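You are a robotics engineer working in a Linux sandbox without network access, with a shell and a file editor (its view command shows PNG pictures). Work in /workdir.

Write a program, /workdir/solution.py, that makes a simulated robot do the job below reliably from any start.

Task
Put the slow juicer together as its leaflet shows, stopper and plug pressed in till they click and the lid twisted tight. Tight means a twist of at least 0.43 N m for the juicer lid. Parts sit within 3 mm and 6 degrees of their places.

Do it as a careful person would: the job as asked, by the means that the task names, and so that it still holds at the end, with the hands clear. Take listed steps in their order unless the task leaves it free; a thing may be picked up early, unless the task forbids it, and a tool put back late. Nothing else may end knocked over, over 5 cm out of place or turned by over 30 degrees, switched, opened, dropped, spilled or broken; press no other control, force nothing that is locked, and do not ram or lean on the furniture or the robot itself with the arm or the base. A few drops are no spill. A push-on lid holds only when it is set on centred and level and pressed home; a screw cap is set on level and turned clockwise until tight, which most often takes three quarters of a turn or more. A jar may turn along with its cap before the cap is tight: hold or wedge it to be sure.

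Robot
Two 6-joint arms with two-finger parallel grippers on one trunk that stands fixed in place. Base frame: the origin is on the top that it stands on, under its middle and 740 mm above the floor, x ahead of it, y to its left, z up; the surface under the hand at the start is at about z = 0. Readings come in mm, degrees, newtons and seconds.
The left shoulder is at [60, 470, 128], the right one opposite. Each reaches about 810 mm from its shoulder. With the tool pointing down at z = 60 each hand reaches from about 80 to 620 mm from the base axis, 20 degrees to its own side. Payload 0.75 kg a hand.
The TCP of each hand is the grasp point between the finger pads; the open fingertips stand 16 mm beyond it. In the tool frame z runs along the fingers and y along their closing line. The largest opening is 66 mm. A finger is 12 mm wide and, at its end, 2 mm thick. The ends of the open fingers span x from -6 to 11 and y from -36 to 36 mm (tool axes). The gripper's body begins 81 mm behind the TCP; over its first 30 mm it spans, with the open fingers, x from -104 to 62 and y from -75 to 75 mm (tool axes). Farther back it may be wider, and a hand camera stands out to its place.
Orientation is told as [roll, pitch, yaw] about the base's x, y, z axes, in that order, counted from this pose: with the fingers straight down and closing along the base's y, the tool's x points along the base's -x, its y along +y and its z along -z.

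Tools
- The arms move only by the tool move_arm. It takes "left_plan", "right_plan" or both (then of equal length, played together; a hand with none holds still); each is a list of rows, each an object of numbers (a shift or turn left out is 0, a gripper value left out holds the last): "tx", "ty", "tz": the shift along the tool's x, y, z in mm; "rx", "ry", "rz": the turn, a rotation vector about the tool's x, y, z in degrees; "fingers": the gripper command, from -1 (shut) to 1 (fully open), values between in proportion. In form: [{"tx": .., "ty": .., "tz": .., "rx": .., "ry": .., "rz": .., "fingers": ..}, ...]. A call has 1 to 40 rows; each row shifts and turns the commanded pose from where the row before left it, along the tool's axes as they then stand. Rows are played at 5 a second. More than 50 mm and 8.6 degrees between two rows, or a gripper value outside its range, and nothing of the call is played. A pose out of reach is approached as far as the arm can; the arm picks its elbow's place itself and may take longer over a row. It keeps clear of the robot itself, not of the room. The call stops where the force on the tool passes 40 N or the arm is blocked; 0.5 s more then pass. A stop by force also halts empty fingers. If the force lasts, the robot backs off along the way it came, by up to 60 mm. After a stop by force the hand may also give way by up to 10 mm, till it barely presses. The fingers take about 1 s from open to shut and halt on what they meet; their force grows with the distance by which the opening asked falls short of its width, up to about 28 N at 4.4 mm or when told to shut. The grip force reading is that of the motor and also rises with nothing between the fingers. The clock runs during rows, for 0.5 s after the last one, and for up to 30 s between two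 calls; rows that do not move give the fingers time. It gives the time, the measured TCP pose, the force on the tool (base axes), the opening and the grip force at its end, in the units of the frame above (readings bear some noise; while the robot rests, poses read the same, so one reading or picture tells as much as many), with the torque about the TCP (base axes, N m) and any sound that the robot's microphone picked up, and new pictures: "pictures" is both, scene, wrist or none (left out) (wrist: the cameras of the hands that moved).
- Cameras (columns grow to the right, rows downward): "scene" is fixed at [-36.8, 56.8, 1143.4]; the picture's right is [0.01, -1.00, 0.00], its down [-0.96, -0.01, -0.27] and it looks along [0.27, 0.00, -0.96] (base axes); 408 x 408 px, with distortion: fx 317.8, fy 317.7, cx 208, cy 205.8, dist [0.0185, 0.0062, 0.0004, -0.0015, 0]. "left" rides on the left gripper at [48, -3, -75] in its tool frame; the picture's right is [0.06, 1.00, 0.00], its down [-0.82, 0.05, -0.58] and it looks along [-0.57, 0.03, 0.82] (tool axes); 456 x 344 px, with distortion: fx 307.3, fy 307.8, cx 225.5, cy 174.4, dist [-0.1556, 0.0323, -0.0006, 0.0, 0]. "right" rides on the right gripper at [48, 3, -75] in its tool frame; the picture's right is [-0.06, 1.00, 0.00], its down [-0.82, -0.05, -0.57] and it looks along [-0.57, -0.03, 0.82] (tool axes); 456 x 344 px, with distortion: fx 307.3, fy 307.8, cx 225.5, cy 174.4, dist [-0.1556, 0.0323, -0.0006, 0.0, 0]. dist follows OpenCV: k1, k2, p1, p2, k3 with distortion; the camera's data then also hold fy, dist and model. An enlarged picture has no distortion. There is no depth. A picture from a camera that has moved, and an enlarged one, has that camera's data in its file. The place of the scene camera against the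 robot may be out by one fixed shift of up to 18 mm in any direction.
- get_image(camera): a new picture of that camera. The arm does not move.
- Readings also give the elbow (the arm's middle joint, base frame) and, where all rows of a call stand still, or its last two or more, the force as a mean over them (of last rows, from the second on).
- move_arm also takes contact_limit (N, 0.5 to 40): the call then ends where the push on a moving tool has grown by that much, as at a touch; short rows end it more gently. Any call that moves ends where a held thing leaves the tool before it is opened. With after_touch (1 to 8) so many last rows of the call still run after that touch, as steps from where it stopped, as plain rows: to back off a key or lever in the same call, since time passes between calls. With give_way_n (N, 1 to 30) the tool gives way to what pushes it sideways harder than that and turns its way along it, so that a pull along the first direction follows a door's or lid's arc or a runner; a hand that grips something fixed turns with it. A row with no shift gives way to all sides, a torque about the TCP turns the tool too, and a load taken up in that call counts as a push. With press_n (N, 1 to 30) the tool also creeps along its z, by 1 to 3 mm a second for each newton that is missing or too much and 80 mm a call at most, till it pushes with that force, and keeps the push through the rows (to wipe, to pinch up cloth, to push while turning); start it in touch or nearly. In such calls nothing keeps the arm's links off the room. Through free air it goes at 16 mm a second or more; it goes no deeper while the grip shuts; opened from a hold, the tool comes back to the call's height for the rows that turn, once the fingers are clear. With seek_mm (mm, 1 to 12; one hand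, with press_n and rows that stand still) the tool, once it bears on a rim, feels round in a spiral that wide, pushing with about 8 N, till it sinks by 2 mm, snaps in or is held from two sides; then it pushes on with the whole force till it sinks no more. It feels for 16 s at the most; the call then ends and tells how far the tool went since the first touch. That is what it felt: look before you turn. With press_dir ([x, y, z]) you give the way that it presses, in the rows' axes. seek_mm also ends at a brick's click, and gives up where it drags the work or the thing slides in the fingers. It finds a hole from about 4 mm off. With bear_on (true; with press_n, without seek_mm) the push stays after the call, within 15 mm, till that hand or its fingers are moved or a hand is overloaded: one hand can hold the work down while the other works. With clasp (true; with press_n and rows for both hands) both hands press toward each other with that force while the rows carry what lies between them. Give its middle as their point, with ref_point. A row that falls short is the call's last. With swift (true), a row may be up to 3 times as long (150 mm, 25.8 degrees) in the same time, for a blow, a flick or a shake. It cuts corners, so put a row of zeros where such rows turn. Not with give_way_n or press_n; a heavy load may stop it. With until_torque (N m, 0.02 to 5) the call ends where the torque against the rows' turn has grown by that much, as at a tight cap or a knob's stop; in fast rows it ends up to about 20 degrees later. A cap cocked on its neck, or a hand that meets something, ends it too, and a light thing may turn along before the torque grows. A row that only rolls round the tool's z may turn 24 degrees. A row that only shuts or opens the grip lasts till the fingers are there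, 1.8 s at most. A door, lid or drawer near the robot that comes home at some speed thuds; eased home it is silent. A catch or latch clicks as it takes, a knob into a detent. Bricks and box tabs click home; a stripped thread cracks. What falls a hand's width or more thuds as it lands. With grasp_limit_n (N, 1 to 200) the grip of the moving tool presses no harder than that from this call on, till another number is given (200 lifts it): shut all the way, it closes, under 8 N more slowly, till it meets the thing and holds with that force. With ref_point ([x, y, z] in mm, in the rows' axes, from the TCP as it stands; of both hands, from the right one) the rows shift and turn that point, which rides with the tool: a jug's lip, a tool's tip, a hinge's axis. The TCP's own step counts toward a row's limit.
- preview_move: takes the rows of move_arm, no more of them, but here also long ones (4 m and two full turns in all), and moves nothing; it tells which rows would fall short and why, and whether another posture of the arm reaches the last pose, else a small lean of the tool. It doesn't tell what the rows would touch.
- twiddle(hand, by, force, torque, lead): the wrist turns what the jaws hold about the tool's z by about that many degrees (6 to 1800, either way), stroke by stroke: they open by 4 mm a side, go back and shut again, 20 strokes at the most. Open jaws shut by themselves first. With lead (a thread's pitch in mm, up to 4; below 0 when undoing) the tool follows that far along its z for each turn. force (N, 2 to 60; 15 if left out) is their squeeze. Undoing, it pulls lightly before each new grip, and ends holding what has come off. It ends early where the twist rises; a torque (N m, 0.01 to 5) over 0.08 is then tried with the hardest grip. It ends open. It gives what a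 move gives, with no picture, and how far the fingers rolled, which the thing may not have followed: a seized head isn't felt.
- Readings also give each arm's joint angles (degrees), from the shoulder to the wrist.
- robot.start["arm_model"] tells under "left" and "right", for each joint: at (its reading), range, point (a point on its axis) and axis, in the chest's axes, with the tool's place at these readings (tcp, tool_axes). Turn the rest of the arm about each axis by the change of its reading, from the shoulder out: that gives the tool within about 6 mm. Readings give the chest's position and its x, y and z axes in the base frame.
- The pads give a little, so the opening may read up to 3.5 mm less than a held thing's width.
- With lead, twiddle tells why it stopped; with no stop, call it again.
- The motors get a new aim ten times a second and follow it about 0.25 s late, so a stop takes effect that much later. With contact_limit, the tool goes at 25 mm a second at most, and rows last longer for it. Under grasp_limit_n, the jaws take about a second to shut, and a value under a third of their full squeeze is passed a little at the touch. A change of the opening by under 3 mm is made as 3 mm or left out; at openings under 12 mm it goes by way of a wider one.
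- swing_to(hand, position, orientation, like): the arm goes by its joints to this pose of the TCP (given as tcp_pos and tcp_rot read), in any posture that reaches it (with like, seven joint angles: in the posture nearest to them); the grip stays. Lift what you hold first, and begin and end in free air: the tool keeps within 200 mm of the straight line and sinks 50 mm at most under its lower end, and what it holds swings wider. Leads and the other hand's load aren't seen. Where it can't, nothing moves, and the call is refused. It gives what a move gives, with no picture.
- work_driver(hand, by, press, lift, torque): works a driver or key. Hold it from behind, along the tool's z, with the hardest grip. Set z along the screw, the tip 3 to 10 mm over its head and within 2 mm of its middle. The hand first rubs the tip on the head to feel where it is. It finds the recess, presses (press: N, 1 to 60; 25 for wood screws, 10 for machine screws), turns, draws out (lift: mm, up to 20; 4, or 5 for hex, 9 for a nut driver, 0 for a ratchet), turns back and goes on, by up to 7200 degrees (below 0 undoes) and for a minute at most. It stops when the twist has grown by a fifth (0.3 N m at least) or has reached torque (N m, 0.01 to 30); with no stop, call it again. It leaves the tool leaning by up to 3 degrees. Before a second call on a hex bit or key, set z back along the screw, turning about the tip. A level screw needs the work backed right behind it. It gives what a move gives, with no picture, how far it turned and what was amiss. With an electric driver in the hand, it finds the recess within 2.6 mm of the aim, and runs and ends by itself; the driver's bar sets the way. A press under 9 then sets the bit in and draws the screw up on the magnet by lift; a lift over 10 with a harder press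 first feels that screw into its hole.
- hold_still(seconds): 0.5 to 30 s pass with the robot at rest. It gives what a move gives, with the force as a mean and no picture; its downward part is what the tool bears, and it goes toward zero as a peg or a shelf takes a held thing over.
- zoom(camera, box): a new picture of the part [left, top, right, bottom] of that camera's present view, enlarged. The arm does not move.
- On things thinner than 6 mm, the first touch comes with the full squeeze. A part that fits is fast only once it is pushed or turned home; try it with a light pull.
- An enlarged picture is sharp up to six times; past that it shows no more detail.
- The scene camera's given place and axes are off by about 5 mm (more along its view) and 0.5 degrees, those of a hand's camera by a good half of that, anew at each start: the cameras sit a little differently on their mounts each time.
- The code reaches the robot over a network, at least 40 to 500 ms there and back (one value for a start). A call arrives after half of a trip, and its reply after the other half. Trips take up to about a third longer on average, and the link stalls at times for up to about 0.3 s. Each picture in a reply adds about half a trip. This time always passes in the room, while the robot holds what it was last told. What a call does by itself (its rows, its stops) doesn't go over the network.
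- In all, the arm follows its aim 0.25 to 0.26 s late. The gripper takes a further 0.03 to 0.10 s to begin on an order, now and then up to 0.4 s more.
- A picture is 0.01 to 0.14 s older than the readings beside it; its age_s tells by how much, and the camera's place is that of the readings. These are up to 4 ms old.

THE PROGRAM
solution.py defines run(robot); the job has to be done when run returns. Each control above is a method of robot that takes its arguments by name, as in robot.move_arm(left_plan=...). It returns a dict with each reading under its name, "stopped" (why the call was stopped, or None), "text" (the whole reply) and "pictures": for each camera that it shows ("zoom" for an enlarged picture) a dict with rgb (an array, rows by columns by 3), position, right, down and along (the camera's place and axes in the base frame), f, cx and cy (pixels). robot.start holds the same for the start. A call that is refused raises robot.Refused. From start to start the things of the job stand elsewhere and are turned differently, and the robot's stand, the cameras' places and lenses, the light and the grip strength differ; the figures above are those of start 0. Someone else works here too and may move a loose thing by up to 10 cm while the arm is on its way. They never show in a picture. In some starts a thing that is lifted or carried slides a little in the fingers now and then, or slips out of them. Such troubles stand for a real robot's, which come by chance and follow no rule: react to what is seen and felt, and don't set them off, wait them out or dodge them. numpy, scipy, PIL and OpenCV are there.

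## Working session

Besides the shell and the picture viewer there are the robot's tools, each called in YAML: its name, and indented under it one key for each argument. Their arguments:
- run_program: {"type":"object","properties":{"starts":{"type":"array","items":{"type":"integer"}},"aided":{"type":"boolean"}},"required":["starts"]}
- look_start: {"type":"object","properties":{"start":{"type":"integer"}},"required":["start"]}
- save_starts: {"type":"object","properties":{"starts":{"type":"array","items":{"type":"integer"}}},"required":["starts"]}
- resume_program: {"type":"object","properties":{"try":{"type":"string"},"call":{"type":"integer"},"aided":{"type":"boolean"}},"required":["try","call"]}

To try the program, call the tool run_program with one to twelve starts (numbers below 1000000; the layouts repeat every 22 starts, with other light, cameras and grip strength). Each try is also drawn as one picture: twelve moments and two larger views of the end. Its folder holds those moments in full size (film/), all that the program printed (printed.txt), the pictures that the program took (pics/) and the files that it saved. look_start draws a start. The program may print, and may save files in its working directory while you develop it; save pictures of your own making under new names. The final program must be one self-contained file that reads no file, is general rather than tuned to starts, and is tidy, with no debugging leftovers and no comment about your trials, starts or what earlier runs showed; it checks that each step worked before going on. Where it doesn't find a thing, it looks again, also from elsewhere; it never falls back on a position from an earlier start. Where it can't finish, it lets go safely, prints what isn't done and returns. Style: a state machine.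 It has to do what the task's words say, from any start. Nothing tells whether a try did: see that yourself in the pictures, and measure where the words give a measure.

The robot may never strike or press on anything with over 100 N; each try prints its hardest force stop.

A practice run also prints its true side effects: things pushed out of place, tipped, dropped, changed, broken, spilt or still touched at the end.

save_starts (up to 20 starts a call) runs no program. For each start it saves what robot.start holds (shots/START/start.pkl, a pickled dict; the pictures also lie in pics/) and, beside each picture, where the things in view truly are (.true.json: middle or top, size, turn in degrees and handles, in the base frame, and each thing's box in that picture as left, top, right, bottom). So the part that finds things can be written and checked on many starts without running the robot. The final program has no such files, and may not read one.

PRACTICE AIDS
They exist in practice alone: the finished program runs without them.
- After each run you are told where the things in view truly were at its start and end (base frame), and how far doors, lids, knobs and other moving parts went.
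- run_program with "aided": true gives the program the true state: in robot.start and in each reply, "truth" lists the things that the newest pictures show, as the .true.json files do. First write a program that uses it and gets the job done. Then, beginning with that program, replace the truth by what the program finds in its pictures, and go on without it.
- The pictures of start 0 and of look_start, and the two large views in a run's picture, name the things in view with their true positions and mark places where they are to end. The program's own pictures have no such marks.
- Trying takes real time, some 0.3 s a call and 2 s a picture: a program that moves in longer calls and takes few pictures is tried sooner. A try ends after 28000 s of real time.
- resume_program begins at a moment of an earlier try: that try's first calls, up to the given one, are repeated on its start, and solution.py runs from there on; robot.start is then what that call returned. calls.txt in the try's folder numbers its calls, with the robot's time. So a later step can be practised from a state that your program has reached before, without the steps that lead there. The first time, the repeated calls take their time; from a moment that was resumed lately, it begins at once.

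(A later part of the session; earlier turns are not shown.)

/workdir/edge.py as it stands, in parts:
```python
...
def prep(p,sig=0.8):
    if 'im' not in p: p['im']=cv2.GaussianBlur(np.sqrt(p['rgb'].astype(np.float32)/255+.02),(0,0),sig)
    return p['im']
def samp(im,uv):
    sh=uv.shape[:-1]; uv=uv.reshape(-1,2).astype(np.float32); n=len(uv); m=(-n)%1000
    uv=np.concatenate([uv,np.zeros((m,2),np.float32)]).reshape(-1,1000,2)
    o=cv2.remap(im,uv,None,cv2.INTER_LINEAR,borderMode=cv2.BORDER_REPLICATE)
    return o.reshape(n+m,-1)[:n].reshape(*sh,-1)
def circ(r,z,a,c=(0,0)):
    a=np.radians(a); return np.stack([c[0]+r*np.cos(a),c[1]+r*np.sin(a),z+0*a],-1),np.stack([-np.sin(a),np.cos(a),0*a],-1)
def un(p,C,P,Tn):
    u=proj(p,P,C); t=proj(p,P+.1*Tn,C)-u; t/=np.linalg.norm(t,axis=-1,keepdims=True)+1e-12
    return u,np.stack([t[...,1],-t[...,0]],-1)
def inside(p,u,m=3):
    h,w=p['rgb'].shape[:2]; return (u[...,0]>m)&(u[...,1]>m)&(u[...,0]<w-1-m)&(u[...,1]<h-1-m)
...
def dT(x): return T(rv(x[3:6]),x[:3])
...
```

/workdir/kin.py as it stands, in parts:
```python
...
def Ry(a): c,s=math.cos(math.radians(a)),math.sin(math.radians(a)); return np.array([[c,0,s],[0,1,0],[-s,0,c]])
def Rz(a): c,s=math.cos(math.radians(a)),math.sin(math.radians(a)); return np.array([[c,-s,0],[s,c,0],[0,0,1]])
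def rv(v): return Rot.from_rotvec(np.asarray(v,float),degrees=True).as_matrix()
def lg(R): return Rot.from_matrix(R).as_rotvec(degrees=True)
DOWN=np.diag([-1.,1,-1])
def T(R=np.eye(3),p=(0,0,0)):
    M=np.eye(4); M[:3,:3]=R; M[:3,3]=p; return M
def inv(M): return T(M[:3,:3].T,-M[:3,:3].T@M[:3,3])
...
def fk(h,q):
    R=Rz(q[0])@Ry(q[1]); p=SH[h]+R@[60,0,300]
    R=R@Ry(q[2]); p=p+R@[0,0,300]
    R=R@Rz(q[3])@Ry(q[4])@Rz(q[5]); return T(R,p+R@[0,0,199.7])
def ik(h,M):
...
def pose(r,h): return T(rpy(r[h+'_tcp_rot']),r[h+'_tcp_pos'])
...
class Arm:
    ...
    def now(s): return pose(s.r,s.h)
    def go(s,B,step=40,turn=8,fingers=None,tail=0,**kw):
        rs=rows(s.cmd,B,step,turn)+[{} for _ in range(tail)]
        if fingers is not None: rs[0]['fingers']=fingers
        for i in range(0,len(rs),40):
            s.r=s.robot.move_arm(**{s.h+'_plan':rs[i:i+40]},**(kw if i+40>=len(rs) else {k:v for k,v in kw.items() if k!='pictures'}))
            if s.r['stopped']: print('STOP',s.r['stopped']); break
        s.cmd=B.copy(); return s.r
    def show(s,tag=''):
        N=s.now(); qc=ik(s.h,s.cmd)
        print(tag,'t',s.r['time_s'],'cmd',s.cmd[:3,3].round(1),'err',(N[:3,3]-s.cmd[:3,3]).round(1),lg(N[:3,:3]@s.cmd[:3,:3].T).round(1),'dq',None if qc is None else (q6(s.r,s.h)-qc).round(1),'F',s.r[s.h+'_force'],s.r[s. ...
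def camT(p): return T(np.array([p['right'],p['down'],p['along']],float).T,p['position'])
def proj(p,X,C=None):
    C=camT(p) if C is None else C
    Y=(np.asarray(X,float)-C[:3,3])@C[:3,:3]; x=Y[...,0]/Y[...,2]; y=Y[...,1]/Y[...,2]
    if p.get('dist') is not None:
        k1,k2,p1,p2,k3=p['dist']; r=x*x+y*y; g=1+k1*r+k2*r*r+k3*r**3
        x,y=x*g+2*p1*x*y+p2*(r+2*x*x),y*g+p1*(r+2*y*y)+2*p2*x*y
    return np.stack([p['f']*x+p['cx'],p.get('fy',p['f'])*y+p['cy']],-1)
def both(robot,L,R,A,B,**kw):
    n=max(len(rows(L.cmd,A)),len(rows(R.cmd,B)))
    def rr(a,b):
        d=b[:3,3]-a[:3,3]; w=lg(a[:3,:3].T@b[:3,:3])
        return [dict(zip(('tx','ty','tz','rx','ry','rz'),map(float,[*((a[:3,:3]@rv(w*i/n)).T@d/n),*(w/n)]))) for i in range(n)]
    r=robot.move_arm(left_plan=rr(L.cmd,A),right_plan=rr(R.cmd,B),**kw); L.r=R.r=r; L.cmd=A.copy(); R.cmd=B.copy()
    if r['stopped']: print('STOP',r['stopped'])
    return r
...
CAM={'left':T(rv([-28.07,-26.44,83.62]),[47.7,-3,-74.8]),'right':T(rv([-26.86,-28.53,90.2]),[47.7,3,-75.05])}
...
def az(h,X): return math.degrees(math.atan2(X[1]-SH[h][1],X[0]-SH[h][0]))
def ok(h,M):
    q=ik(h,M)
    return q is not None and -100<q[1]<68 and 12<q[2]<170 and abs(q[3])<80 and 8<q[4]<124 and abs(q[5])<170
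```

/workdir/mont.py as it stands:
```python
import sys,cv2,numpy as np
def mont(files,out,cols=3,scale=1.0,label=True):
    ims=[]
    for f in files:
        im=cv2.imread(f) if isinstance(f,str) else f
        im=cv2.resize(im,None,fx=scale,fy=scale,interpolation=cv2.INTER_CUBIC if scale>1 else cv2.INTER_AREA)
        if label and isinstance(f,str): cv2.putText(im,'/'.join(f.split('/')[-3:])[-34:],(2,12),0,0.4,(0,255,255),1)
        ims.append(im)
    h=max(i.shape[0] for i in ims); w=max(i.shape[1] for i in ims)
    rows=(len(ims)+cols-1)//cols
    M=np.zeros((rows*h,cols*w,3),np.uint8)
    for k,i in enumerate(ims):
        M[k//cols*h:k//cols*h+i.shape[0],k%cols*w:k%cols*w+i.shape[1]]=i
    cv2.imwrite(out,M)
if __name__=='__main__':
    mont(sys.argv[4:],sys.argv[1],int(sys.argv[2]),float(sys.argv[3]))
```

View /workdir/tmp/a.png

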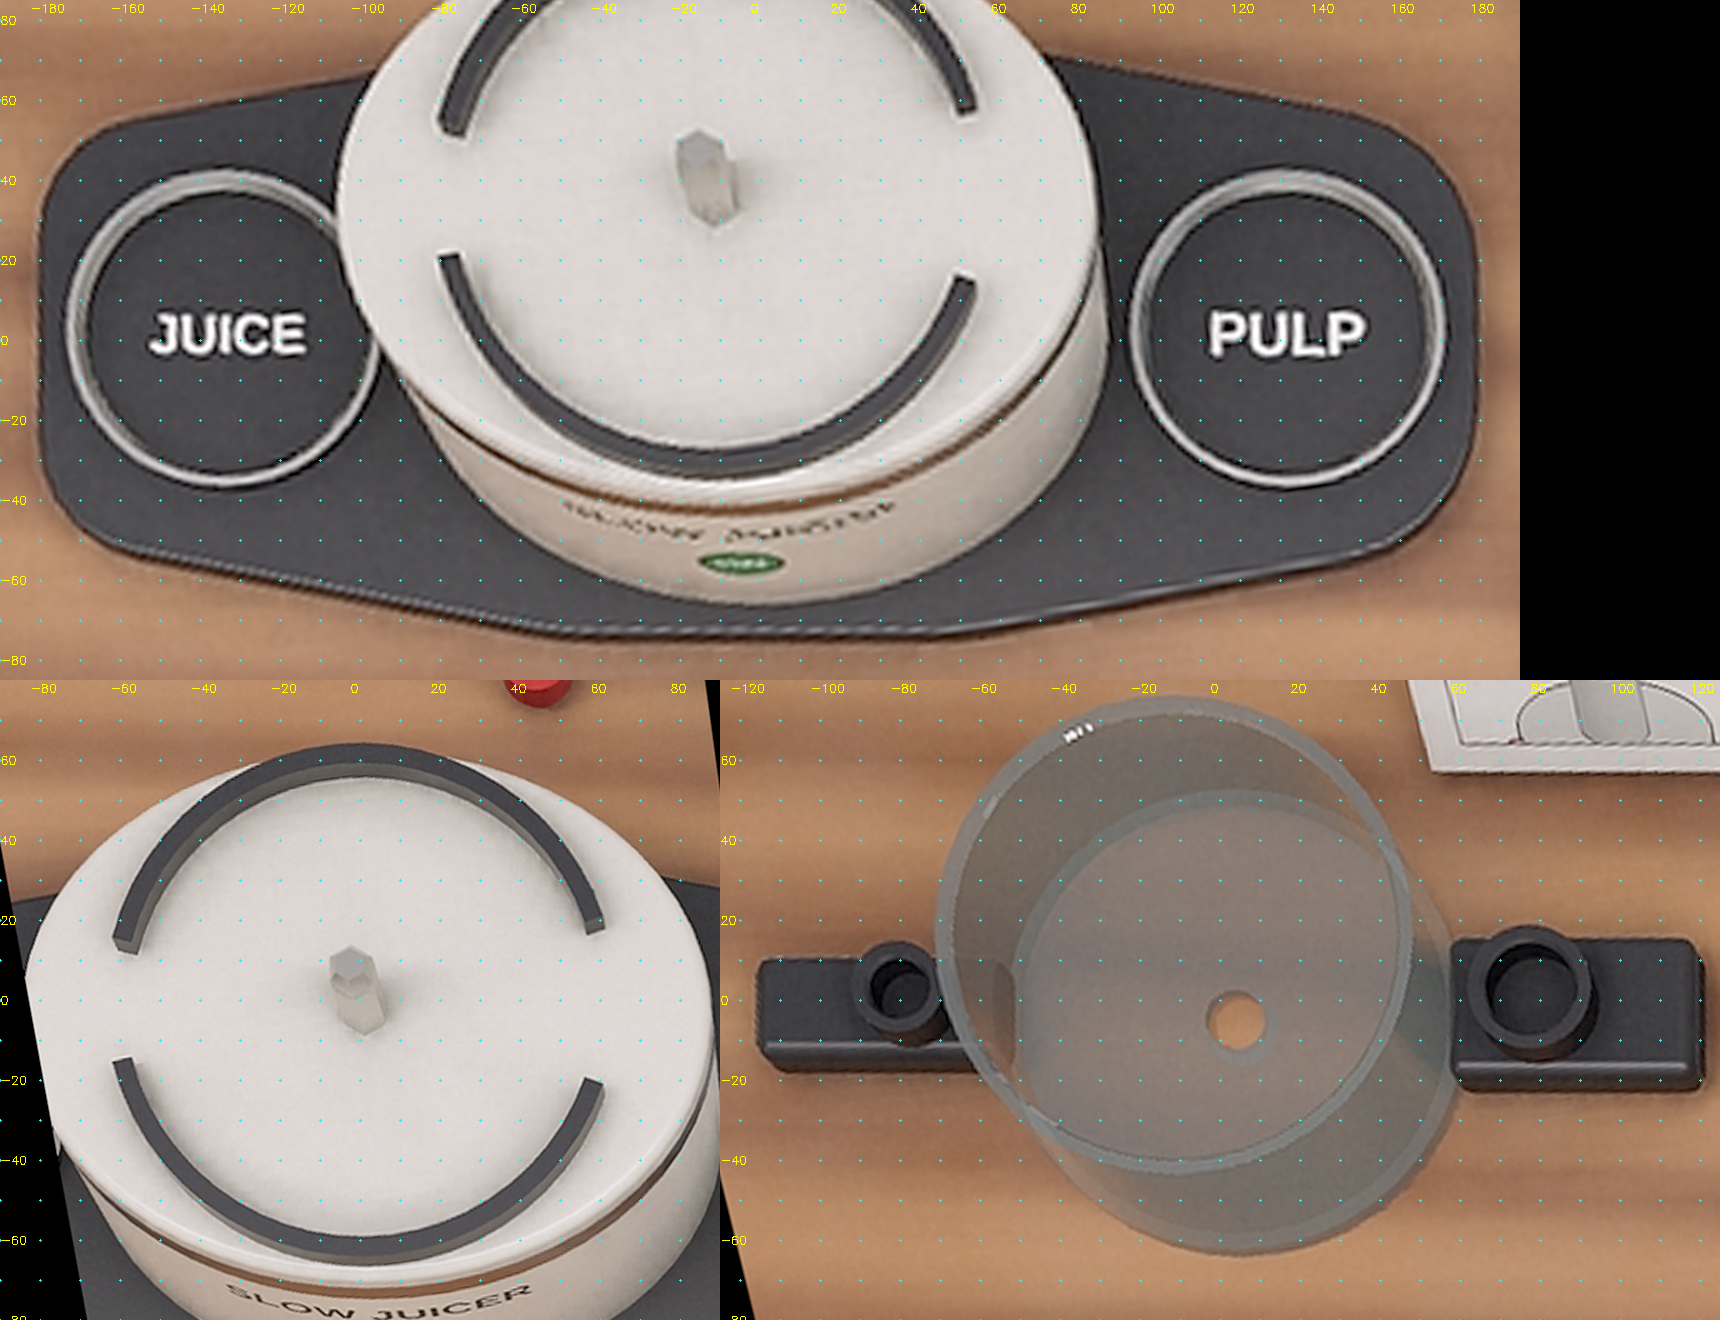

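```bash
cd /workdir; cat > solution.py <<'EOF'
import sys; sys.path.insert(0,'/workdir')
from kin import *
np.set_printoptions(suppress=True,precision=2,linewidth=200)
def path_ok(h,A,B):
    w=lg(A[:3,:3].T@B[:3,:3]); q0=None
    for t in np.linspace(0,1,25):
        M=T(A[:3,:3]@rv(w*t),A[:3,3]*(1-t)+B[:3,3]*t)
        if not ok(h,M): return False
        q=ik(h,M)
        if q0 is not None and abs(q-q0).max()>40: return False
        q0=q
    return True
def run(robot):
    L=Arm(robot,'left'); R=Arm(robot,'right'); rng=np.random.default_rng(1)
    tr={t['name']:t for t in robot.start['truth']}; c=np.array(tr['juicer base']['centre'])
    out={'truth':tr,'v':[]}
    both(robot,L,R,T(DOWN,[300,470,330]),T(DOWN,[300,-470,330]))
    for A in (R,L):
        h=A.h; home=A.cmd.copy(); n=0
        while n<44:
            X=c+[0,rng.uniform(-40,40),0]; 
            a=az(h,X); tilt=rng.uniform(-5,40) if rng.random()<.6 else 0; yaw=rng.uniform(-150,150)
            M=T(Rz(a)@Ry(-tilt)@Rz(yaw)@DOWN); C=M@CAM[h]; d=C[:3,2]*1-C[:3,1]*.2; M[:3,3]=X-rng.uniform(230,430)*d/np.linalg.norm(d)-C[:3,3]
            p=M[:3,3]
            if p[2]<(200 if np.linalg.norm(p[:2]-c[:2])<220 else 150) or p[0]>c[0]+130 or p[0]<170 or (p[0]>c[0]+60 and p[2]<230) or (M@CAM[h])[2,3]<200 or not path_ok(h,A.cmd,M) or not path_ok(h,M,home) and n>38: continue
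            if min(p[2],A.cmd[2,3])<200:
                U=A.cmd.copy(); U[2,3]=max(U[2,3],210); V=M.copy(); V[2,3]=max(V[2,3],210)
                if not(path_ok(h,A.cmd,U) and path_ok(h,U,V) and path_ok(h,V,M)): continue
                A.go(U); A.go(V)
            r=A.go(M,tail=3,pictures='wrist'); out['v'].append((h,r,M)); n+=1
            if np.linalg.norm(A.now()[:3,3]-p)>12: A.show('off'); A.cmd=A.now()
            if n in (10,25):
                q=ik(h,M)
                for j in range(6):
                    for sg in (1,-1):
                        d=np.zeros(6); d[j]=3*sg; A.go(fk(h,q+d)); r=A.go(M,tail=3,pictures='wrist'); out['v'].append((h,r,M))
        U=A.cmd.copy(); U[2,3]=max(U[2,3],210); A.go(U); A.go(home); A.show()
    for h,r,M in out['v']: r.pop('truth',0)
    pickle.dump(out,open('cal.pkl','wb'))
EOF
```

```text
(no output)
```

run_program:
  starts: [0,2,5]
  aided: true

```text
start 0: the simulator could not run this start; take another

start 2: the program ran to its end; ended at 406 s after 189 calls; force stops 0; side effects: none; picture: runs/006_start2/film.png
truly, at the start (base frame, mm): juicer base middle [370.0, -70.0, 69.0], turned -90.0 degrees; juice cup middle [185.0, -383.0, 35.0], turned 1.0 degrees; pulp cup middle [291.0, -330.0, 35.0], turned 14.0 degrees; foam sieve middle [221.0, -174.0, 12.0], turned -157.0 degrees; juicer drum middle [525.0, 190.0, 25.0], turned -90.0 degrees; shaft seal middle [518.0, -45.0, 5.0], turned -54.0 degrees; wiper cage middle [457.0, -325.0, 28.0], turned -94.0 degrees; juice strainer middle [636.0, -415.0, 33.0], turned 118.0 degrees; juicer auger middle [493.0, -447.0, 35.0], turned -176.0 degrees; feed hopper middle [525.0, -200.0, 18.0], turned -90.0 degrees; food pusher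 middle [104.0, 69.0, 40.0], turned -53.0 degrees; drip stopper middle [498.0, -106.0, 11.0], turned 148.0 degrees; pulp plug middle [237.0, -11.0, 11.0], turned -87.0 degrees; juicer lid middle [346.0, 214.0, 46.0], turned 169.0 degrees; locking bone middle [285.0, 480.0, 11.0], turned -90.0 degrees; puzzle slider middle [375.0, 480.0, 14.0], turned -90.0 degrees
truly, at the end (base frame, mm): juicer base middle [370.0, -70.0, 69.0], turned -90.0 degrees; juice cup middle [185.0, -383.0, 35.0], turned 1.0 degrees; pulp cup middle [291.0, -330.0, 35.0], turned 14.0 degrees; foam sieve middle [221.0, -174.0, 12.0], turned -157.0 degrees; juicer drum middle [525.0, 190.0, 25.0], turned -90.0 degrees; shaft seal middle [518.0, -45.0, 5.0], turned -54.0 degrees; wiper cage middle [457.0, -325.0, 28.0], turned -94.0 degrees; juice strainer middle [636.0, -415.0, 33.0], turned 118.0 degrees; juicer auger middle [493.0, -447.0, 35.0], turned -176.0 degrees; feed hopper middle [525.0, -200.0, 18.0], turned -90.0 degrees; food pusher middle [104.0, 69.0, 40.0], turned -53.0 degrees; drip stopper middle [498.0, -106.0, 11.0], turned 148.0 degrees; pulp plug middle [237.0, -11.0, 11.0], turned -87.0 degrees; juicer lid middle [346.0, 214.0, 46.0], turned 169.0 degrees; puzzle slider middle [375.0, 480.0, 14.0], turned -90.0 degrees; puzzle wheel middle [495.0, 535.0, 11.0], turned -90.0 degrees
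, -0.17, 0.03] 65.9
 t 192.9 cmd [ 300. -470.  330.] err [-4.1 -1.2  0.4] [ 1.3 -0.3 -0.5] dq [-1.3 -0.8  0.5  1.3 -0.  -0.5] F [-8.2, 0.7, -12.0] [0.03, -0.33, -0.01] 65.9
off t 201.0 cmd [226.2  44.9 241.4] err [  1.   -1.1 -14.2] [ 2.2  0.1 -0.1] dq [-0.2  1.7  0.1  0.6  0.4 -0. ] F [5.0, -12.6, 3.7] [0.2, 0.2, 0.02] 65.9
off t 207.7 cmd [209.3  -5.6 353.5] err [-1.3  5.  12.6] [-1.4 -0.4 -0.2] dq [-0.  -1.  -0.6 -0.1  0.2  0.3] F [-4.1, 18.9, -15.4] [-0.27, -0.05, -0.15] 65.9
off t 209.8 cmd [238.   51.1 229.6] err [ -2.5  -2.2 -12.3] [1.5 0.8 0.6] dq [-0.6  1.5  0.1  0.4  0.2 -1.3] F [2.9, -12.5, 3.2] [0.32, 0.05, 0.07] 65.9
off t 216.5 cmd [385.2  55.9 257.1] err [-0.4  4.6 11.9] [-1.4 -0.1 -0.1] dq [ 0.7 -1.3 -0.  -1.3  0.3  0.9] F [-7.6, 9.7, -4.3] [0.25, 0.14, 0.02] 65.9
off t 220.6 cmd [290.8  61.9 235.9] err [  5.8  -5.7 -12.7] [ 1.   0.1 -0. ] dq [ 0.1  2.3 -0.8  0.4 -0.4  0.3] F [8.8, -13.1, 2.2] [-0.19, -0.24, -0.06] 65.9
off t 223.6 cmd [285.7 -15.9 210.1] err [-3.2  4.6 13.5] [-1.  -0.3 -0.2] dq [-0.1 -1.8  0.6 -0.2  0.1  0.2] F [-5.0, 15.0, -6.5] [-0.25, -0.03, -0.04] 65.9
off t 267.1 cmd [383.7 104.7 303.7] err [  2.6  -5.2 -13.4] [0.8 1.2 0.1] dq [-0.2  1.7 -0.1  0.  -0.2 -0.3] F [8.4, -10.2, 4.8] [0.1, 0.01, 0.01] 65.9
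off t 285.5 cmd [333.   93.6 210.1] err [-4.1  4.1 17.3] [-1.5 -1.5  0.3] dq [-0.3 -2.5  0.4  0.7 -0.1 -0.7] F [-0.7, -0.8, 5.4] [0.31, 0.14, -0.01] 65.9
off t 294.4 cmd [193.6  95.4 271.7] err [  4.4  -5.6 -13.2] [1.3 0.5 0.2] dq [ 0.6  2.1 -0.1 -0.3 -0.8  0.3] F [5.8, -11.0, 4.0] [0.06, 0.11, 0.01] 65.9
off t 300.1 cmd [375.8   7.2 220.7] err [-5.   3.7 11.3] [-0.6  0.1 -0.4] dq [ 0.  -1.5  0.4 -0.7  0.6  0.4] F [-6.6, 8.7, -3.9] [-0.1, -0.14, 0.01] 65.9
off t 305.7 cmd [225.7  77.8 247. ] err [ 5.7 -4.7 -9.6] [ 1.  -0.2 -0.1] dq [ 0.3  1.8 -0.5  0.3 -0.6  0.5] F [5.1, -9.2, 1.5] [-0.24, -0.09, -0.05] 65.9
off t 377.4 cmd [310.   61.5 331.5] err [-2.4  7.   9.9] [-1.  -0.2 -0.2] dq [ 0.4 -2.2  1.9 -0.5 -0.5  0.3] F [-9.7, 16.6, -13.0] [-0.24, -0.1, -0.05] 65.9
off t 396.4 cmd [312.3 134.1 319.8] err [  2.   -7.2 -12.7] [ 1.   0.9 -0.3] dq [-0.4  1.7 -0.  -0.  -0.5 -0. ] F [8.3, -12.1, 7.4] [-0.06, -0.19, -0.02] 65.9
off t 399.7 cmd [297.9  55.3 302. ] err [-3.6  5.9 14.2] [-1.1 -0.9  0.4] dq [-0.2 -1.8  0.1  0.4  0.3 -0.4] F [-8.5, 15.8, -11.3] [-0.29, -0.08, -0.05] 65.9
 t 405.6 cmd [300. 470. 330.] err [-1.1 -1.2 -7.9] [-1.   0.3 -0.3] dq [ 0.5 -0.4  1.9 -1.  -1.1  0.5] F [-5.0, -0.8, -7.7] [-0.06, -0.28, -0.02] 65.9

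start 5: the program ran to its end; ended at 413 s after 191 calls; force stops 0; side effects: none; picture: runs/006_start5/film.png
truly, at the start (base frame, mm): juicer base middle [285.0, -52.0, 69.0], turned -93.0 degrees; juice cup middle [261.0, -330.0, 35.0], turned -107.0 degrees; pulp cup middle [242.0, -459.0, 35.0], turned 1.0 degrees; foam sieve middle [75.0, -294.0, 12.0], turned 123.0 degrees; juicer drum middle [460.0, 116.0, 25.0], turned -84.0 degrees; shaft seal middle [445.0, -127.0, 5.0], turned -67.0 degrees; wiper cage middle [387.0, -355.0, 28.0], turned -90.0 degrees; juice strainer middle [526.0, -365.0, 33.0], turned 171.0 degrees; juicer auger middle [353.0, -486.0, 35.0], turned 125.0 degrees; feed hopper middle [455.0, -229.0, 18.0], turned -95.0 degrees; food pusher middle [104.0, 128.0, 40.0], turned -88.0 degrees; drip stopper middle [120.0, -31.0, 11.0], turned 37.0 degrees; pulp plug middle [83.0, -102.0, 11.0], turned -142.0 degrees; juicer lid middle [235.0, 268.0, 46.0], turned -169.0 degrees; puzzle slider middle [325.0, 480.0, 14.0], turned -90.0 degrees; puzzle wheel middle [445.0, 535.0, 11.0], turned -90.0 degrees
truly, at the end (base frame, mm): juicer base middle [285.0, -52.0, 69.0], turned -93.0 degrees; juice cup middle [261.0, -330.0, 35.0], turned -107.0 degrees; pulp cup middle [242.0, -459.0, 35.0], turned 1.0 degrees; foam sieve middle [75.0, -294.0, 12.0], turned 123.0 degrees; juicer drum middle [460.0, 116.0, 25.0], turned -84.0 degrees; shaft seal middle [445.0, -127.0, 5.0], turned -67.0 degrees; wiper cage middle [387.0, -355.0, 28.0], turned -90.0 degrees; juice strainer middle [526.0, -365.0, 33.0], turned 171.0 degrees; juicer auger middle [353.0, -486.0, 35.0], turned 125.0 degrees; feed hopper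 middle [455.0, -229.0, 18.0], turned -95.0 degrees; food pusher middle [104.0, 128.0, 40.0], turned -88.0 degrees; drip stopper middle [120.0, -31.0, 11.0], turned 37.0 degrees; pulp plug middle [83.0, -102.0, 11.0], turned -142.0 degrees; juicer lid middle [235.0, 268.0, 46.0], turned -169.0 degrees; puzzle slider middle [325.0, 480.0, 14.0], turned -90.0 degrees; locking bone middle [235.0, 480.0, 11.0], turned -90.0 degrees
] 66.1
off t 183.8 cmd [ 305.9 -206.3  377.7] err [  3.8   4.9 -11. ] [-1.   1.2 -0.5] dq [-0.   1.3  0.6  0.2 -0.3  0.5] F [-2.2, -1.0, -10.4] [0.24, -0.35, -0.06] 66.1
off t 189.4 cmd [267.6  -8.3 234.8] err [-1.5 -1.8 14.6] [ 1.1 -1.1  0.2] dq [ 0.3 -0.8 -1.4 -0.6  0.8 -0.1] F [-9.6, -24.2, -13.9] [0.41, -0.08, 0.11] 66.1
 t 211.9 cmd [ 300. -470.  330.] err [-2.3 -1.1 -2.8] [ 0.6 -0.1  0.2] dq [-0.8 -0.6  1.   0.7 -0.5 -0.8] F [-8.6, -0.3, -12.1] [-0.09, -0.39, -0.06] 66.1
off t 217.8 cmd [217.9  58.4 264.7] err [  0.   -7.1 -14.9] [ 2.  -0.3  0.1] dq [-0.8  2.4 -0.6  1.1 -0.  -0.8] F [6.0, -17.2, 6.2] [-0.24, -0.2, 0.05] 66.1
off t 219.7 cmd [214.3  -8.7 235.2] err [ 1.4  8.2 12.4] [-1.  -0.3 -0.1] dq [ 0.5 -2.1  1.  -0.2  0.   0.7] F [-5.4, 17.0, -7.9] [0.16, -0.06, 0.02] 66.1
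off t 237.9 cmd [205.2   3.4 352.6] err [  1.2  -6.9 -16.5] [ 1.7  0.7 -0.2] dq [-0.1  1.9  0.1 -0.2 -0.2  0.1] F [0.2, 0.7, -7.9] [-0.25, -0.01, -0.04] 66.1
off t 273.8 cmd [231.2  -0.9 257.3] err [-1.6  6.7 16.3] [-2.  -0.7  0.1] dq [ 0.1 -2.6  1.2 -0.1 -0.6 -0. ] F [-6.0, 19.3, -11.4] [-0.31, -0.02, -0.1] 66.1
off t 311.9 cmd [242.2  83.9 269.1] err [  2.5  -6.1 -10.9] [ 0.9  0.4 -0.7] dq [ 0.   1.9 -0.4 -0.2 -0.4  0.9] F [6.5, -14.2, 7.4] [0.31, 0.05, 0.04] 66.1
off t 315.8 cmd [342.2  32.8 300. ] err [-2.8  5.1 12.6] [-1.1 -0.4  0.3] dq [ 0.2 -1.5  0.2 -0.2  0.1 -0.2] F [-13.4, 18.2, -15.6] [-0.28, -0.11, 0.0] 66.1
off t 370.0 cmd [265.   27.7 214.5] err [  3.4  -3.  -16.8] [ 1.9  0.4 -0.2] dq [ 0.   2.5 -0.8  0.4  0.3  0.4] F [9.9, -23.5, 7.3] [0.23, 0.2, 0.04] 66.1
off t 380.8 cmd [287.7 107.8 356.7] err [-4.5  8.3 14. ] [-2.  -0.6 -0.2] dq [ 0.4 -2.6  1.1 -0.7 -0.5  0.2] F [-11.4, 17.0, -18.6] [-0.31, -0.1, 0.04] 66.1
off t 382.7 cmd [303.4 102.8 316.7] err [  4.3  -4.4 -11.6] [1.7 0.7 0.1] dq [-0.1  2.2 -0.9  0.5  0.6 -0.1] F [9.7, -15.9, 9.9] [0.3, 0.08, 0.02] 66.1
off t 385.7 cmd [322.7  38.3 254.8] err [-2.4  3.9 16. ] [-1.5 -0.7  0.3] dq [-0.  -1.7 -0.1 -0.1  0.  -0.3] F [-2.3, 3.9, 1.1] [0.22, 0.17, 0.02] 66.1
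off t 391.3 cmd [268.9 139.6 269.6] err [  2.6  -3.6 -11.3] [ 1.1  0.7 -0.3] dq [ 0.1  1.7 -0.  -0.1 -0.3  0.5] F [7.3, -11.4, 6.2] [0.31, 0.12, 0.0] 66.1
off t 405.6 cmd [318.    3.9 220.6] err [-3.7  2.3 11.5] [-1.3 -0.4 -0.1] dq [-0.1 -1.6  0.8 -0.2 -0.4 -0. ] F [-10.4, 19.1, -9.7] [-0.26, -0.1, 0.02] 66.1
 t 412.9 cmd [300. 470. 330.] err [ 0.1 -1.  -2.7] [-0.6 -0.4 -0.7] dq [ 0.3 -0.3  0.8 -0.6 -0.8  0.9] F [-8.1, 0.2, -10.3] [-0.06, -0.24, -0.02] 66.1
```

```bash
cd /workdir
cat > cal1.py <<'EOF'
from edge import *
import sys
from mont import mont
G0=dict(ri=59,ro=64,z0=106,z1=114,rx=132,rri=36,rro=39,rz0=10,rz1=14,ea=86,eb=66,tz=10,ta=86,tb=66)
A1=np.r_[np.arange(22,164,3.),np.arange(198,340,3.)]; A2=np.arange(0,360,5.)
def base_pts(g):
    L=[];
    def add(PT,sg,pol,kind): P,Tn=PT; L.append((P,Tn,np.full(len(P),sg),np.full(len(P),pol),np.full(len(P),kind)))
    add(circ(g['ro'],g['z1'],A1),-1,1,0); add(circ(g['ro'],g['z0'],A1),1,1,0); add(circ(g['ri'],g['z1'],A1),1,-1,0); add(circ(g['ri'],g['z0'],A1),-1,-1,0)
    for sx in (-1,1):
        c=(sx*g['rx'],0)
        add(circ(g['rro'],g['rz1'],A2,c),0,-1,1); add(circ(g['rri'],g['rz1'],A2,c),1,1,1); add(circ(g['rri'],g['rz0'],A2,c),-1,1,1)
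    a=np.radians(A2); add((np.stack([g['ea']*np.cos(a),g['eb']*np.sin(a),g['tz']+0*a],-1),np.stack([-g['ea']*np.sin(a),g['eb']*np.cos(a),0*a],-1)/75),1,-1,1)
    return [np.concatenate(x) for x in zip(*L)]
def fingermask(p,h):
    m=np.zeros((344,456),np.uint8)
    cv2.fillPoly(m,[np.array([[0,150],[120,100],[138,135],[75,344],[0,344]]),np.array([[456,145],[330,92],[310,125],[395,344],[456,344]])+([0,0] if h=='right' else [-10,12])],1)
    return cv2.dilate(m,np.ones((13,13)))
def vis(g,C,p,h):
    P,Tn,sg,pol,kind=base_pts(g); v=C[:3,3]-P; out=np.stack([Tn[:,1],-Tn[:,0],0*sg],-1); f=(v*out).sum(1)
    m=(sg==0)|(f*sg>0); v/=np.linalg.norm(v,axis=1,keepdims=True)
    Q=P[:,None]+v[:,None]*np.arange(4,200,3.)[None,:,None]
    m&=~(((Q[...,0]/87)**2+(Q[...,1]/67)**2<1)&(Q[...,2]<107)&(Q[...,2]>9)).any(1)|(kind==0)
    u=proj(p,P,C); Y=(P-C[:3,3])@C[:3,:3]; m&=inside(p,u)&(np.hypot(Y[:,0],Y[:,1])<1.2*Y[:,2]); fm=fingermask(p,h); ui=np.clip(u,0,[455,343]).astype(int); m&=fm[ui[:,1],ui[:,0]]==0
    return m
def signed(p,C,P,Tn,pol):
    u,n=un(p,C,P,Tn); out=np.stack([Tn[:,1],-Tn[:,0],0*pol],-1); s=np.sign(((proj(p,P+.1*out,C)-u)*n).sum(1)); return u,n*(s*pol)[:,None]
def findp(p,u,n,w):
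    im=prep(p).mean(2); s=np.arange(-w,w+.01,.5); U=u[:,None]+s[None,:,None]*n[:,None]; g=(samp(im,U+.7*n[:,None])-samp(im,U-.7*n[:,None]))[...,0]
    k=np.clip(np.argmax(g*np.exp(-(s/w)**2),1),1,len(s)-2); i=np.arange(len(u)); a,b,c=g[i,k-1],g[i,k],g[i,k+1]
    return s[k]+.5*np.clip(.5*(a-c)/(a-2*b+c-1e-9),-1,1),b
def match(g,C,p,h,w):
    m=vis(g,C,p,h); P,Tn,sg,pol,kind=[x[m] for x in base_pts(g)]; u,n=signed(p,C,P,Tn,pol); e,st=findp(p,u,n,w); k=st>.03
    return np.nonzero(m)[0][k],(u+n*e[:,None])[k],n[k]
def fit(g,C0,p,h):
    im=prep(p).mean(2); im=cv2.GaussianBlur(im,(0,0),1); best=(-1,)
    for rz in (-6,-4,-2,0,2,4,6):
      for dz in (-10,0,10):
        C=C0@dT([0,0,dz,0,0,rz]); m=vis(g,C,p,h); P,Tn,sg,pol,kind=[x[m] for x in base_pts(g)]; u,n=signed(p,C,P[::2],Tn[::2],pol[::2])
        s=np.arange(-46,47,2); D=np.stack(np.meshgrid(s,s),-1).reshape(-1,2); U=u[None]+D[:,None]
        sc=np.clip(samp(im,U+n)-samp(im,U-n),-.1,.1)[...,0].mean(1)
        if sc.max()>best[0]: best=(sc.max(),C,D[sc.argmax()],u,P[::2])
    _,C,D,u,P=best
    o=least_squares(lambda x:np.r_[(proj(p,P,C@dT(x))-u-D).ravel(),x[:3]/1,x[3:]/1],np.zeros(6)); C=C@dT(o.x); PP=base_pts(g)[0]
    for w in (7,5,4,3,2,2):
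        i,U,n=match(g,C,p,h,w)
        o=least_squares(lambda x:((proj(p,PP[i],C@dT(x))-U)*n).sum(1),np.zeros(6),loss='cauchy',f_scale=w/5); C=C@dT(o.x)
    return C,np.median(abs(o.fun)),len(i)
def draw(g,C,p,h):
    im=cv2.resize(p['rgb'][...,::-1],None,fx=2,fy=2); m=vis(g,C,p,h)
    for u in proj(p,base_pts(g)[0][m],C): cv2.circle(im,(int(u[0]*2+1),int(u[1]*2+1)),1,(0,0,255),-1)
    return im
if __name__=='__main__':
    g=dict(G0); recs=[]
    for f in sys.argv[1:]:
        d=pickle.load(open(f,'rb')); b=d['truth']['juicer base']; B=T(Rz(b['yaw']),b['centre'][:2]+[0])
        for h,r,M in d['v']:
            p=r['pictures'][h]; C,e,n=fit(g,inv(B)@camT(p),p,h); recs.append(dict(f=f,h=h,r=r,p=p,C=C,e=e,n=n,B=B,cmd=M))
    print(np.percentile([x['e'] for x in recs],[10,50,90,100]),np.percentile([x['n'] for x in recs],[0,10,50]))
    mont([draw(g,x['C'],x['p'],x['h']) for x in recs[::45][:6]],'tmp/a.png',3,.65)
    for x in recs: x['p'].pop('im',0)
    pickle.dump(recs,open('tmp/recs.pkl','wb'))
EOF
time python3 cal1.py runs/006_start2/cal.pkl runs/006_start5/cal.pkl
```

```text
[0.16 0.23 0.38 0.59] [170.  230.1 276. ]
real	1m33.260s
user	1m38.272s
sys	0m5.669s
```

View /workdir/tmp/a.png

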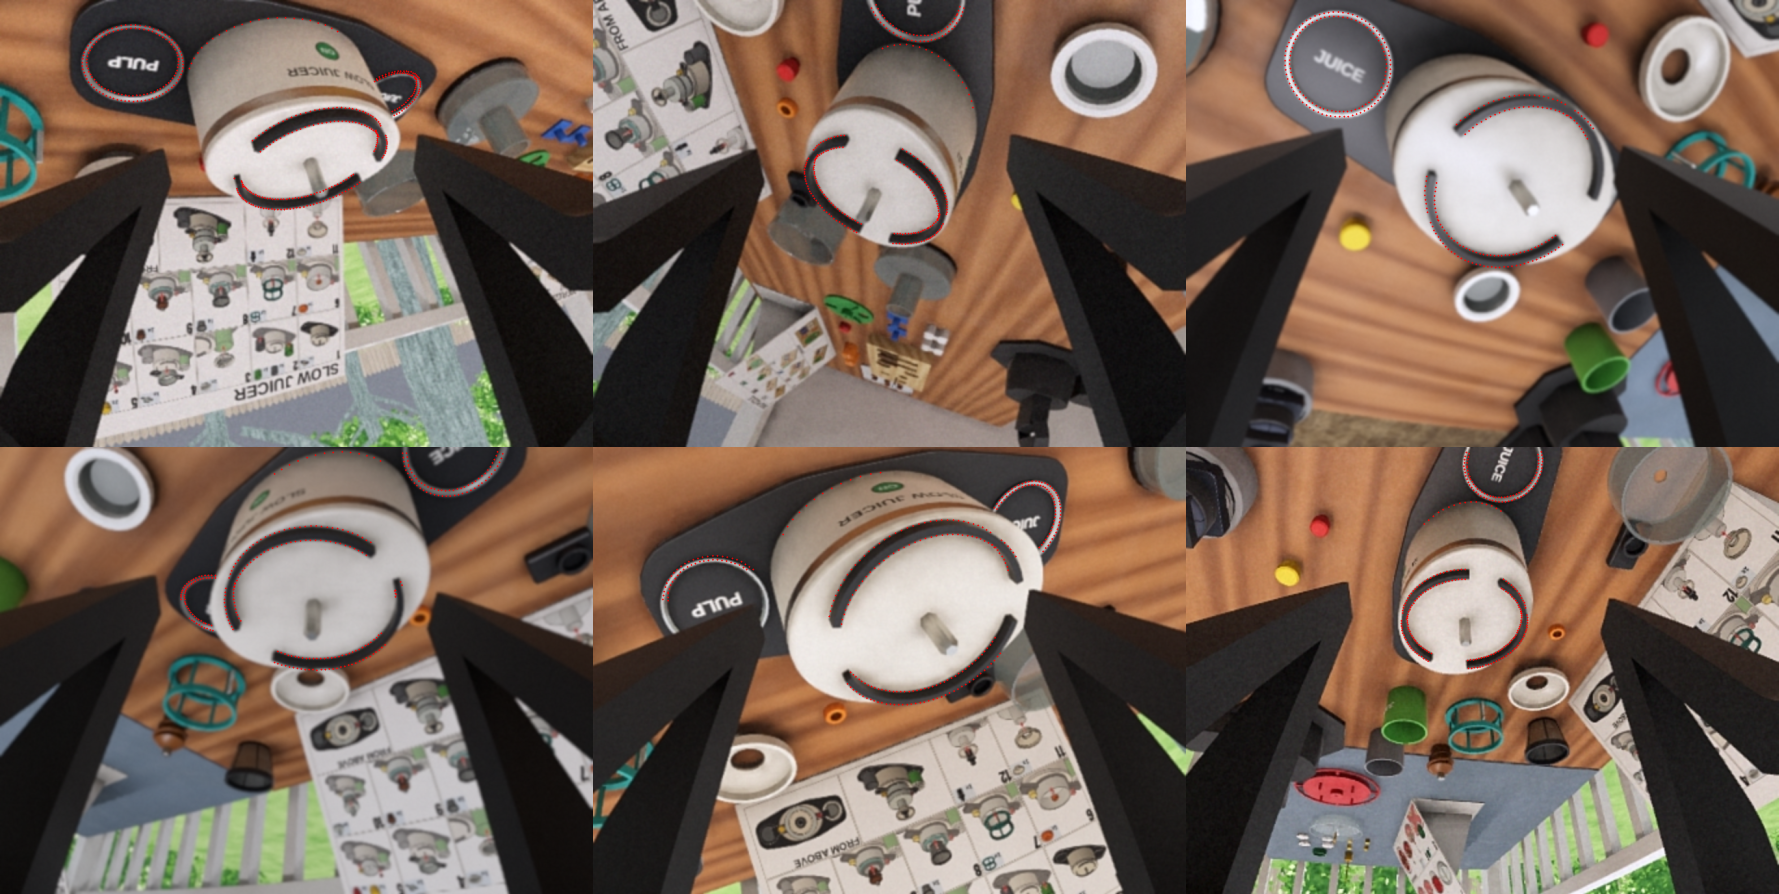

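```bash
cd /workdir; cat > cal2.py <<'EOF'
from cal1 import *
recs=pickle.load(open('tmp/recs.pkl','rb')); g=dict(G0); keys=['ri','z0','z1','rx','rri','rro','rz0','rz1','ea','eb','tz']; bias=0
for it in range(6):
    P=base_pts(g)[0]; dP=[(base_pts({**g,k:g[k]+.01})[0]-P)/.01 for k in keys]; H=np.zeros((len(keys)+1,)*2); b=np.zeros(len(keys)+1); st=[]
    for x in recs:
        p,C=x['p'],x['C']; i,U,n=match(g,C,p,x['h'],2.5); f=lambda P,C:((proj(p,P,C)-U)*n).sum(1)
        e0=f(P[i],C); Jc=np.array([(f(P[i],C@dT(np.eye(6)[k]*.01))-e0)/.01 for k in range(6)]).T
        Jg=np.array([(f(P[i]+.01*d[i],C)-e0)/.01 for d in dP]+[np.ones(len(i))]).T; e=e0+bias
        w=1/np.sqrt(1+(e/.3)**2); Jc*=w[:,None]; Jg*=w[:,None]; e=e*w; K=np.linalg.pinv(Jc); Jr=Jg-Jc@K@Jg
        H+=Jr.T@Jr; b+=Jr.T@e; st.append((K,Jg,e)); x['e']=np.median(abs(e/w)); x['cov']=K@K.T*.3**2
    d=-np.linalg.solve(H+np.eye(len(b)),b)
    for k,v in zip(keys,d): g[k]+=v
    bias+=d[-1]
    for x,(K,Jg,e) in zip(recs,st): x['C']=x['C']@dT(-K@(e+Jg@d))
print({k:round(float(v),2) for k,v in g.items()},bias,np.median([x['e'] for x in recs]),np.sqrt(np.median([np.diag(x['cov']) for x in recs],0)))
for x in recs: x['p'].pop('im',0)
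pickle.dump(recs,open('tmp/recs2.pkl','wb'))
for f in sorted({x['f'] for x in recs}):
  for h in ('right','left'):
    X=[x for x in recs if x['f']==f and x['h']==h]; E=[]
    for x in X:
        N=pose(x['r'],h); Tt=x['B']@x['C']@inv(camT(x['p']))@N; E.append(np.r_[Tt[:3,3]-N[:3,3],lg(Tt[:3,:3]@N[:3,:3].T),(inv(N)@Tt)[:3,3],lg((inv(N)@Tt)[:3,:3]),(ik(h,Tt) if ik(h,Tt) is not None else np.full(6,np.nan))-ik(h,N)])
    E=np.array(E); print(f,h,'\n mean',np.nanmean(E,0),'\n sd  ',np.nanstd(E,0))
    if h=='right' and 'start2' in f: print(E[9:22,[0,1,2,3,4,5,12,13,14,15,16,17]])
EOF
python3 cal2.py
```

```text
{'ri': 58.55, 'ro': 64.0, 'z0': 103.93, 'z1': 112.61, 'rx': 131.91, 'rri': 36.48, 'rro': 38.98, 'rz0': 11.31, 'rz1': 15.39, 'ea': 86.49, 'eb': 66.66, 'tz': 10.76, 'ta': 86.0, 'tb': 66.0} -0.4154743761681459 0.15457839518484262 [0.36 0.25 0.12 0.04 0.07 0.03]
runs/006_start2/cal.pkl right 
 mean [-1.41  2.18  5.22  0.37 -1.91 -0.05 -0.79  2.03 -4.98  0.73 -0.53 -0.26  1.05 -0.77  0.06 -1.53 -0.87  1.01] 
 sd   [0.86 2.21 1.07 0.49 0.18 0.4  2.02 2.57 0.64 1.25 1.21 0.54 0.27 0.41 0.57 0.28 0.31 0.42]
[[-1.34  4.11  5.2   0.61 -1.94  0.1   1.1  -0.55 -0.07 -1.4  -0.96  0.98]
 [-1.33  4.13  5.23  0.63 -1.9   0.19  1.06 -0.56 -0.07 -1.33 -0.95  0.87]
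 [-1.27  4.24  5.15  0.56 -1.97  0.12  1.1  -0.53 -0.1  -1.43 -0.93  0.99]
 [-1.23  4.37  5.07  0.59 -1.91  0.2   1.06 -0.52 -0.12 -1.34 -0.91  0.89]
 [-1.6   4.56  5.38  0.59 -1.97  0.08  1.16 -0.51 -0.16 -1.45 -0.91  1.09]
 [-1.19  4.27  5.12  0.62 -1.91  0.16  1.06 -0.52 -0.11 -1.35 -0.94  0.91]
 [-1.51  4.05  5.3   0.6  -1.96  0.09  1.1  -0.59 -0.03 -1.41 -0.95  1.01]
 [-1.47  4.35  5.21  0.61 -1.94  0.11  1.11 -0.54 -0.09 -1.4  -0.94  1.02]
 [-1.21  4.14  5.28  0.63 -1.89  0.18  1.03 -0.54 -0.12 -1.32 -0.9   0.86]
 [-1.31  4.09  5.25  0.59 -1.9   0.17  1.06 -0.55 -0.11 -1.35 -0.88  0.89]
 [-1.16  4.46  5.45  0.62 -1.95  0.15  1.08 -0.5  -0.2  -1.38 -0.89  0.94]
 [-1.35  4.49  5.15  0.6  -1.94  0.13  1.11 -0.51 -0.14 -1.39 -0.93  0.99]
 [-1.24  4.2   5.18  0.62 -1.92  0.21  1.05 -0.54 -0.1  -1.35 -0.94  0.84]]
runs/006_start2/cal.pkl left 
 mean [ 5.39 -3.66 -8.23  3.92 -1.79 -3.05 -2.76  1.56  9.82  0.53  1.53  4.24 -0.71  2.9  -3.16  2.67  2.52  2.97] 
 sd   [3.67 3.23 1.47 0.52 0.8  2.01 3.65 3.91 1.07 1.97 2.08 1.98 0.79 1.63 3.03 0.86 1.81 2.14]Traceback (most recent call last):
  File "/workdir/cal2.py", line 22, in <module>
    N=pose(x['r'],h); Tt=x['B']@x['C']@inv(camT(x['p']))@N; E.append(np.r_[Tt[:3,3]-N[:3,3],lg(Tt[:3,:3]@N[:3,:3].T),(inv(N)@Tt)[:3,3],lg((inv(N)@Tt)[:3,:3]),(ik(h,Tt) if ik(h,Tt) is not None else np.full(6,np.nan))-ik(h,N)])
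                                                                                                                                                              ~~~~~~~~~~~~~~~~~~~~~~~~~~~~~~~~~~~~~~~~~~~~~~~~~~~~~~~~~^~~~~~~~
TypeError: unsupported operand type(s) for -: 'float' and 'NoneType'
```

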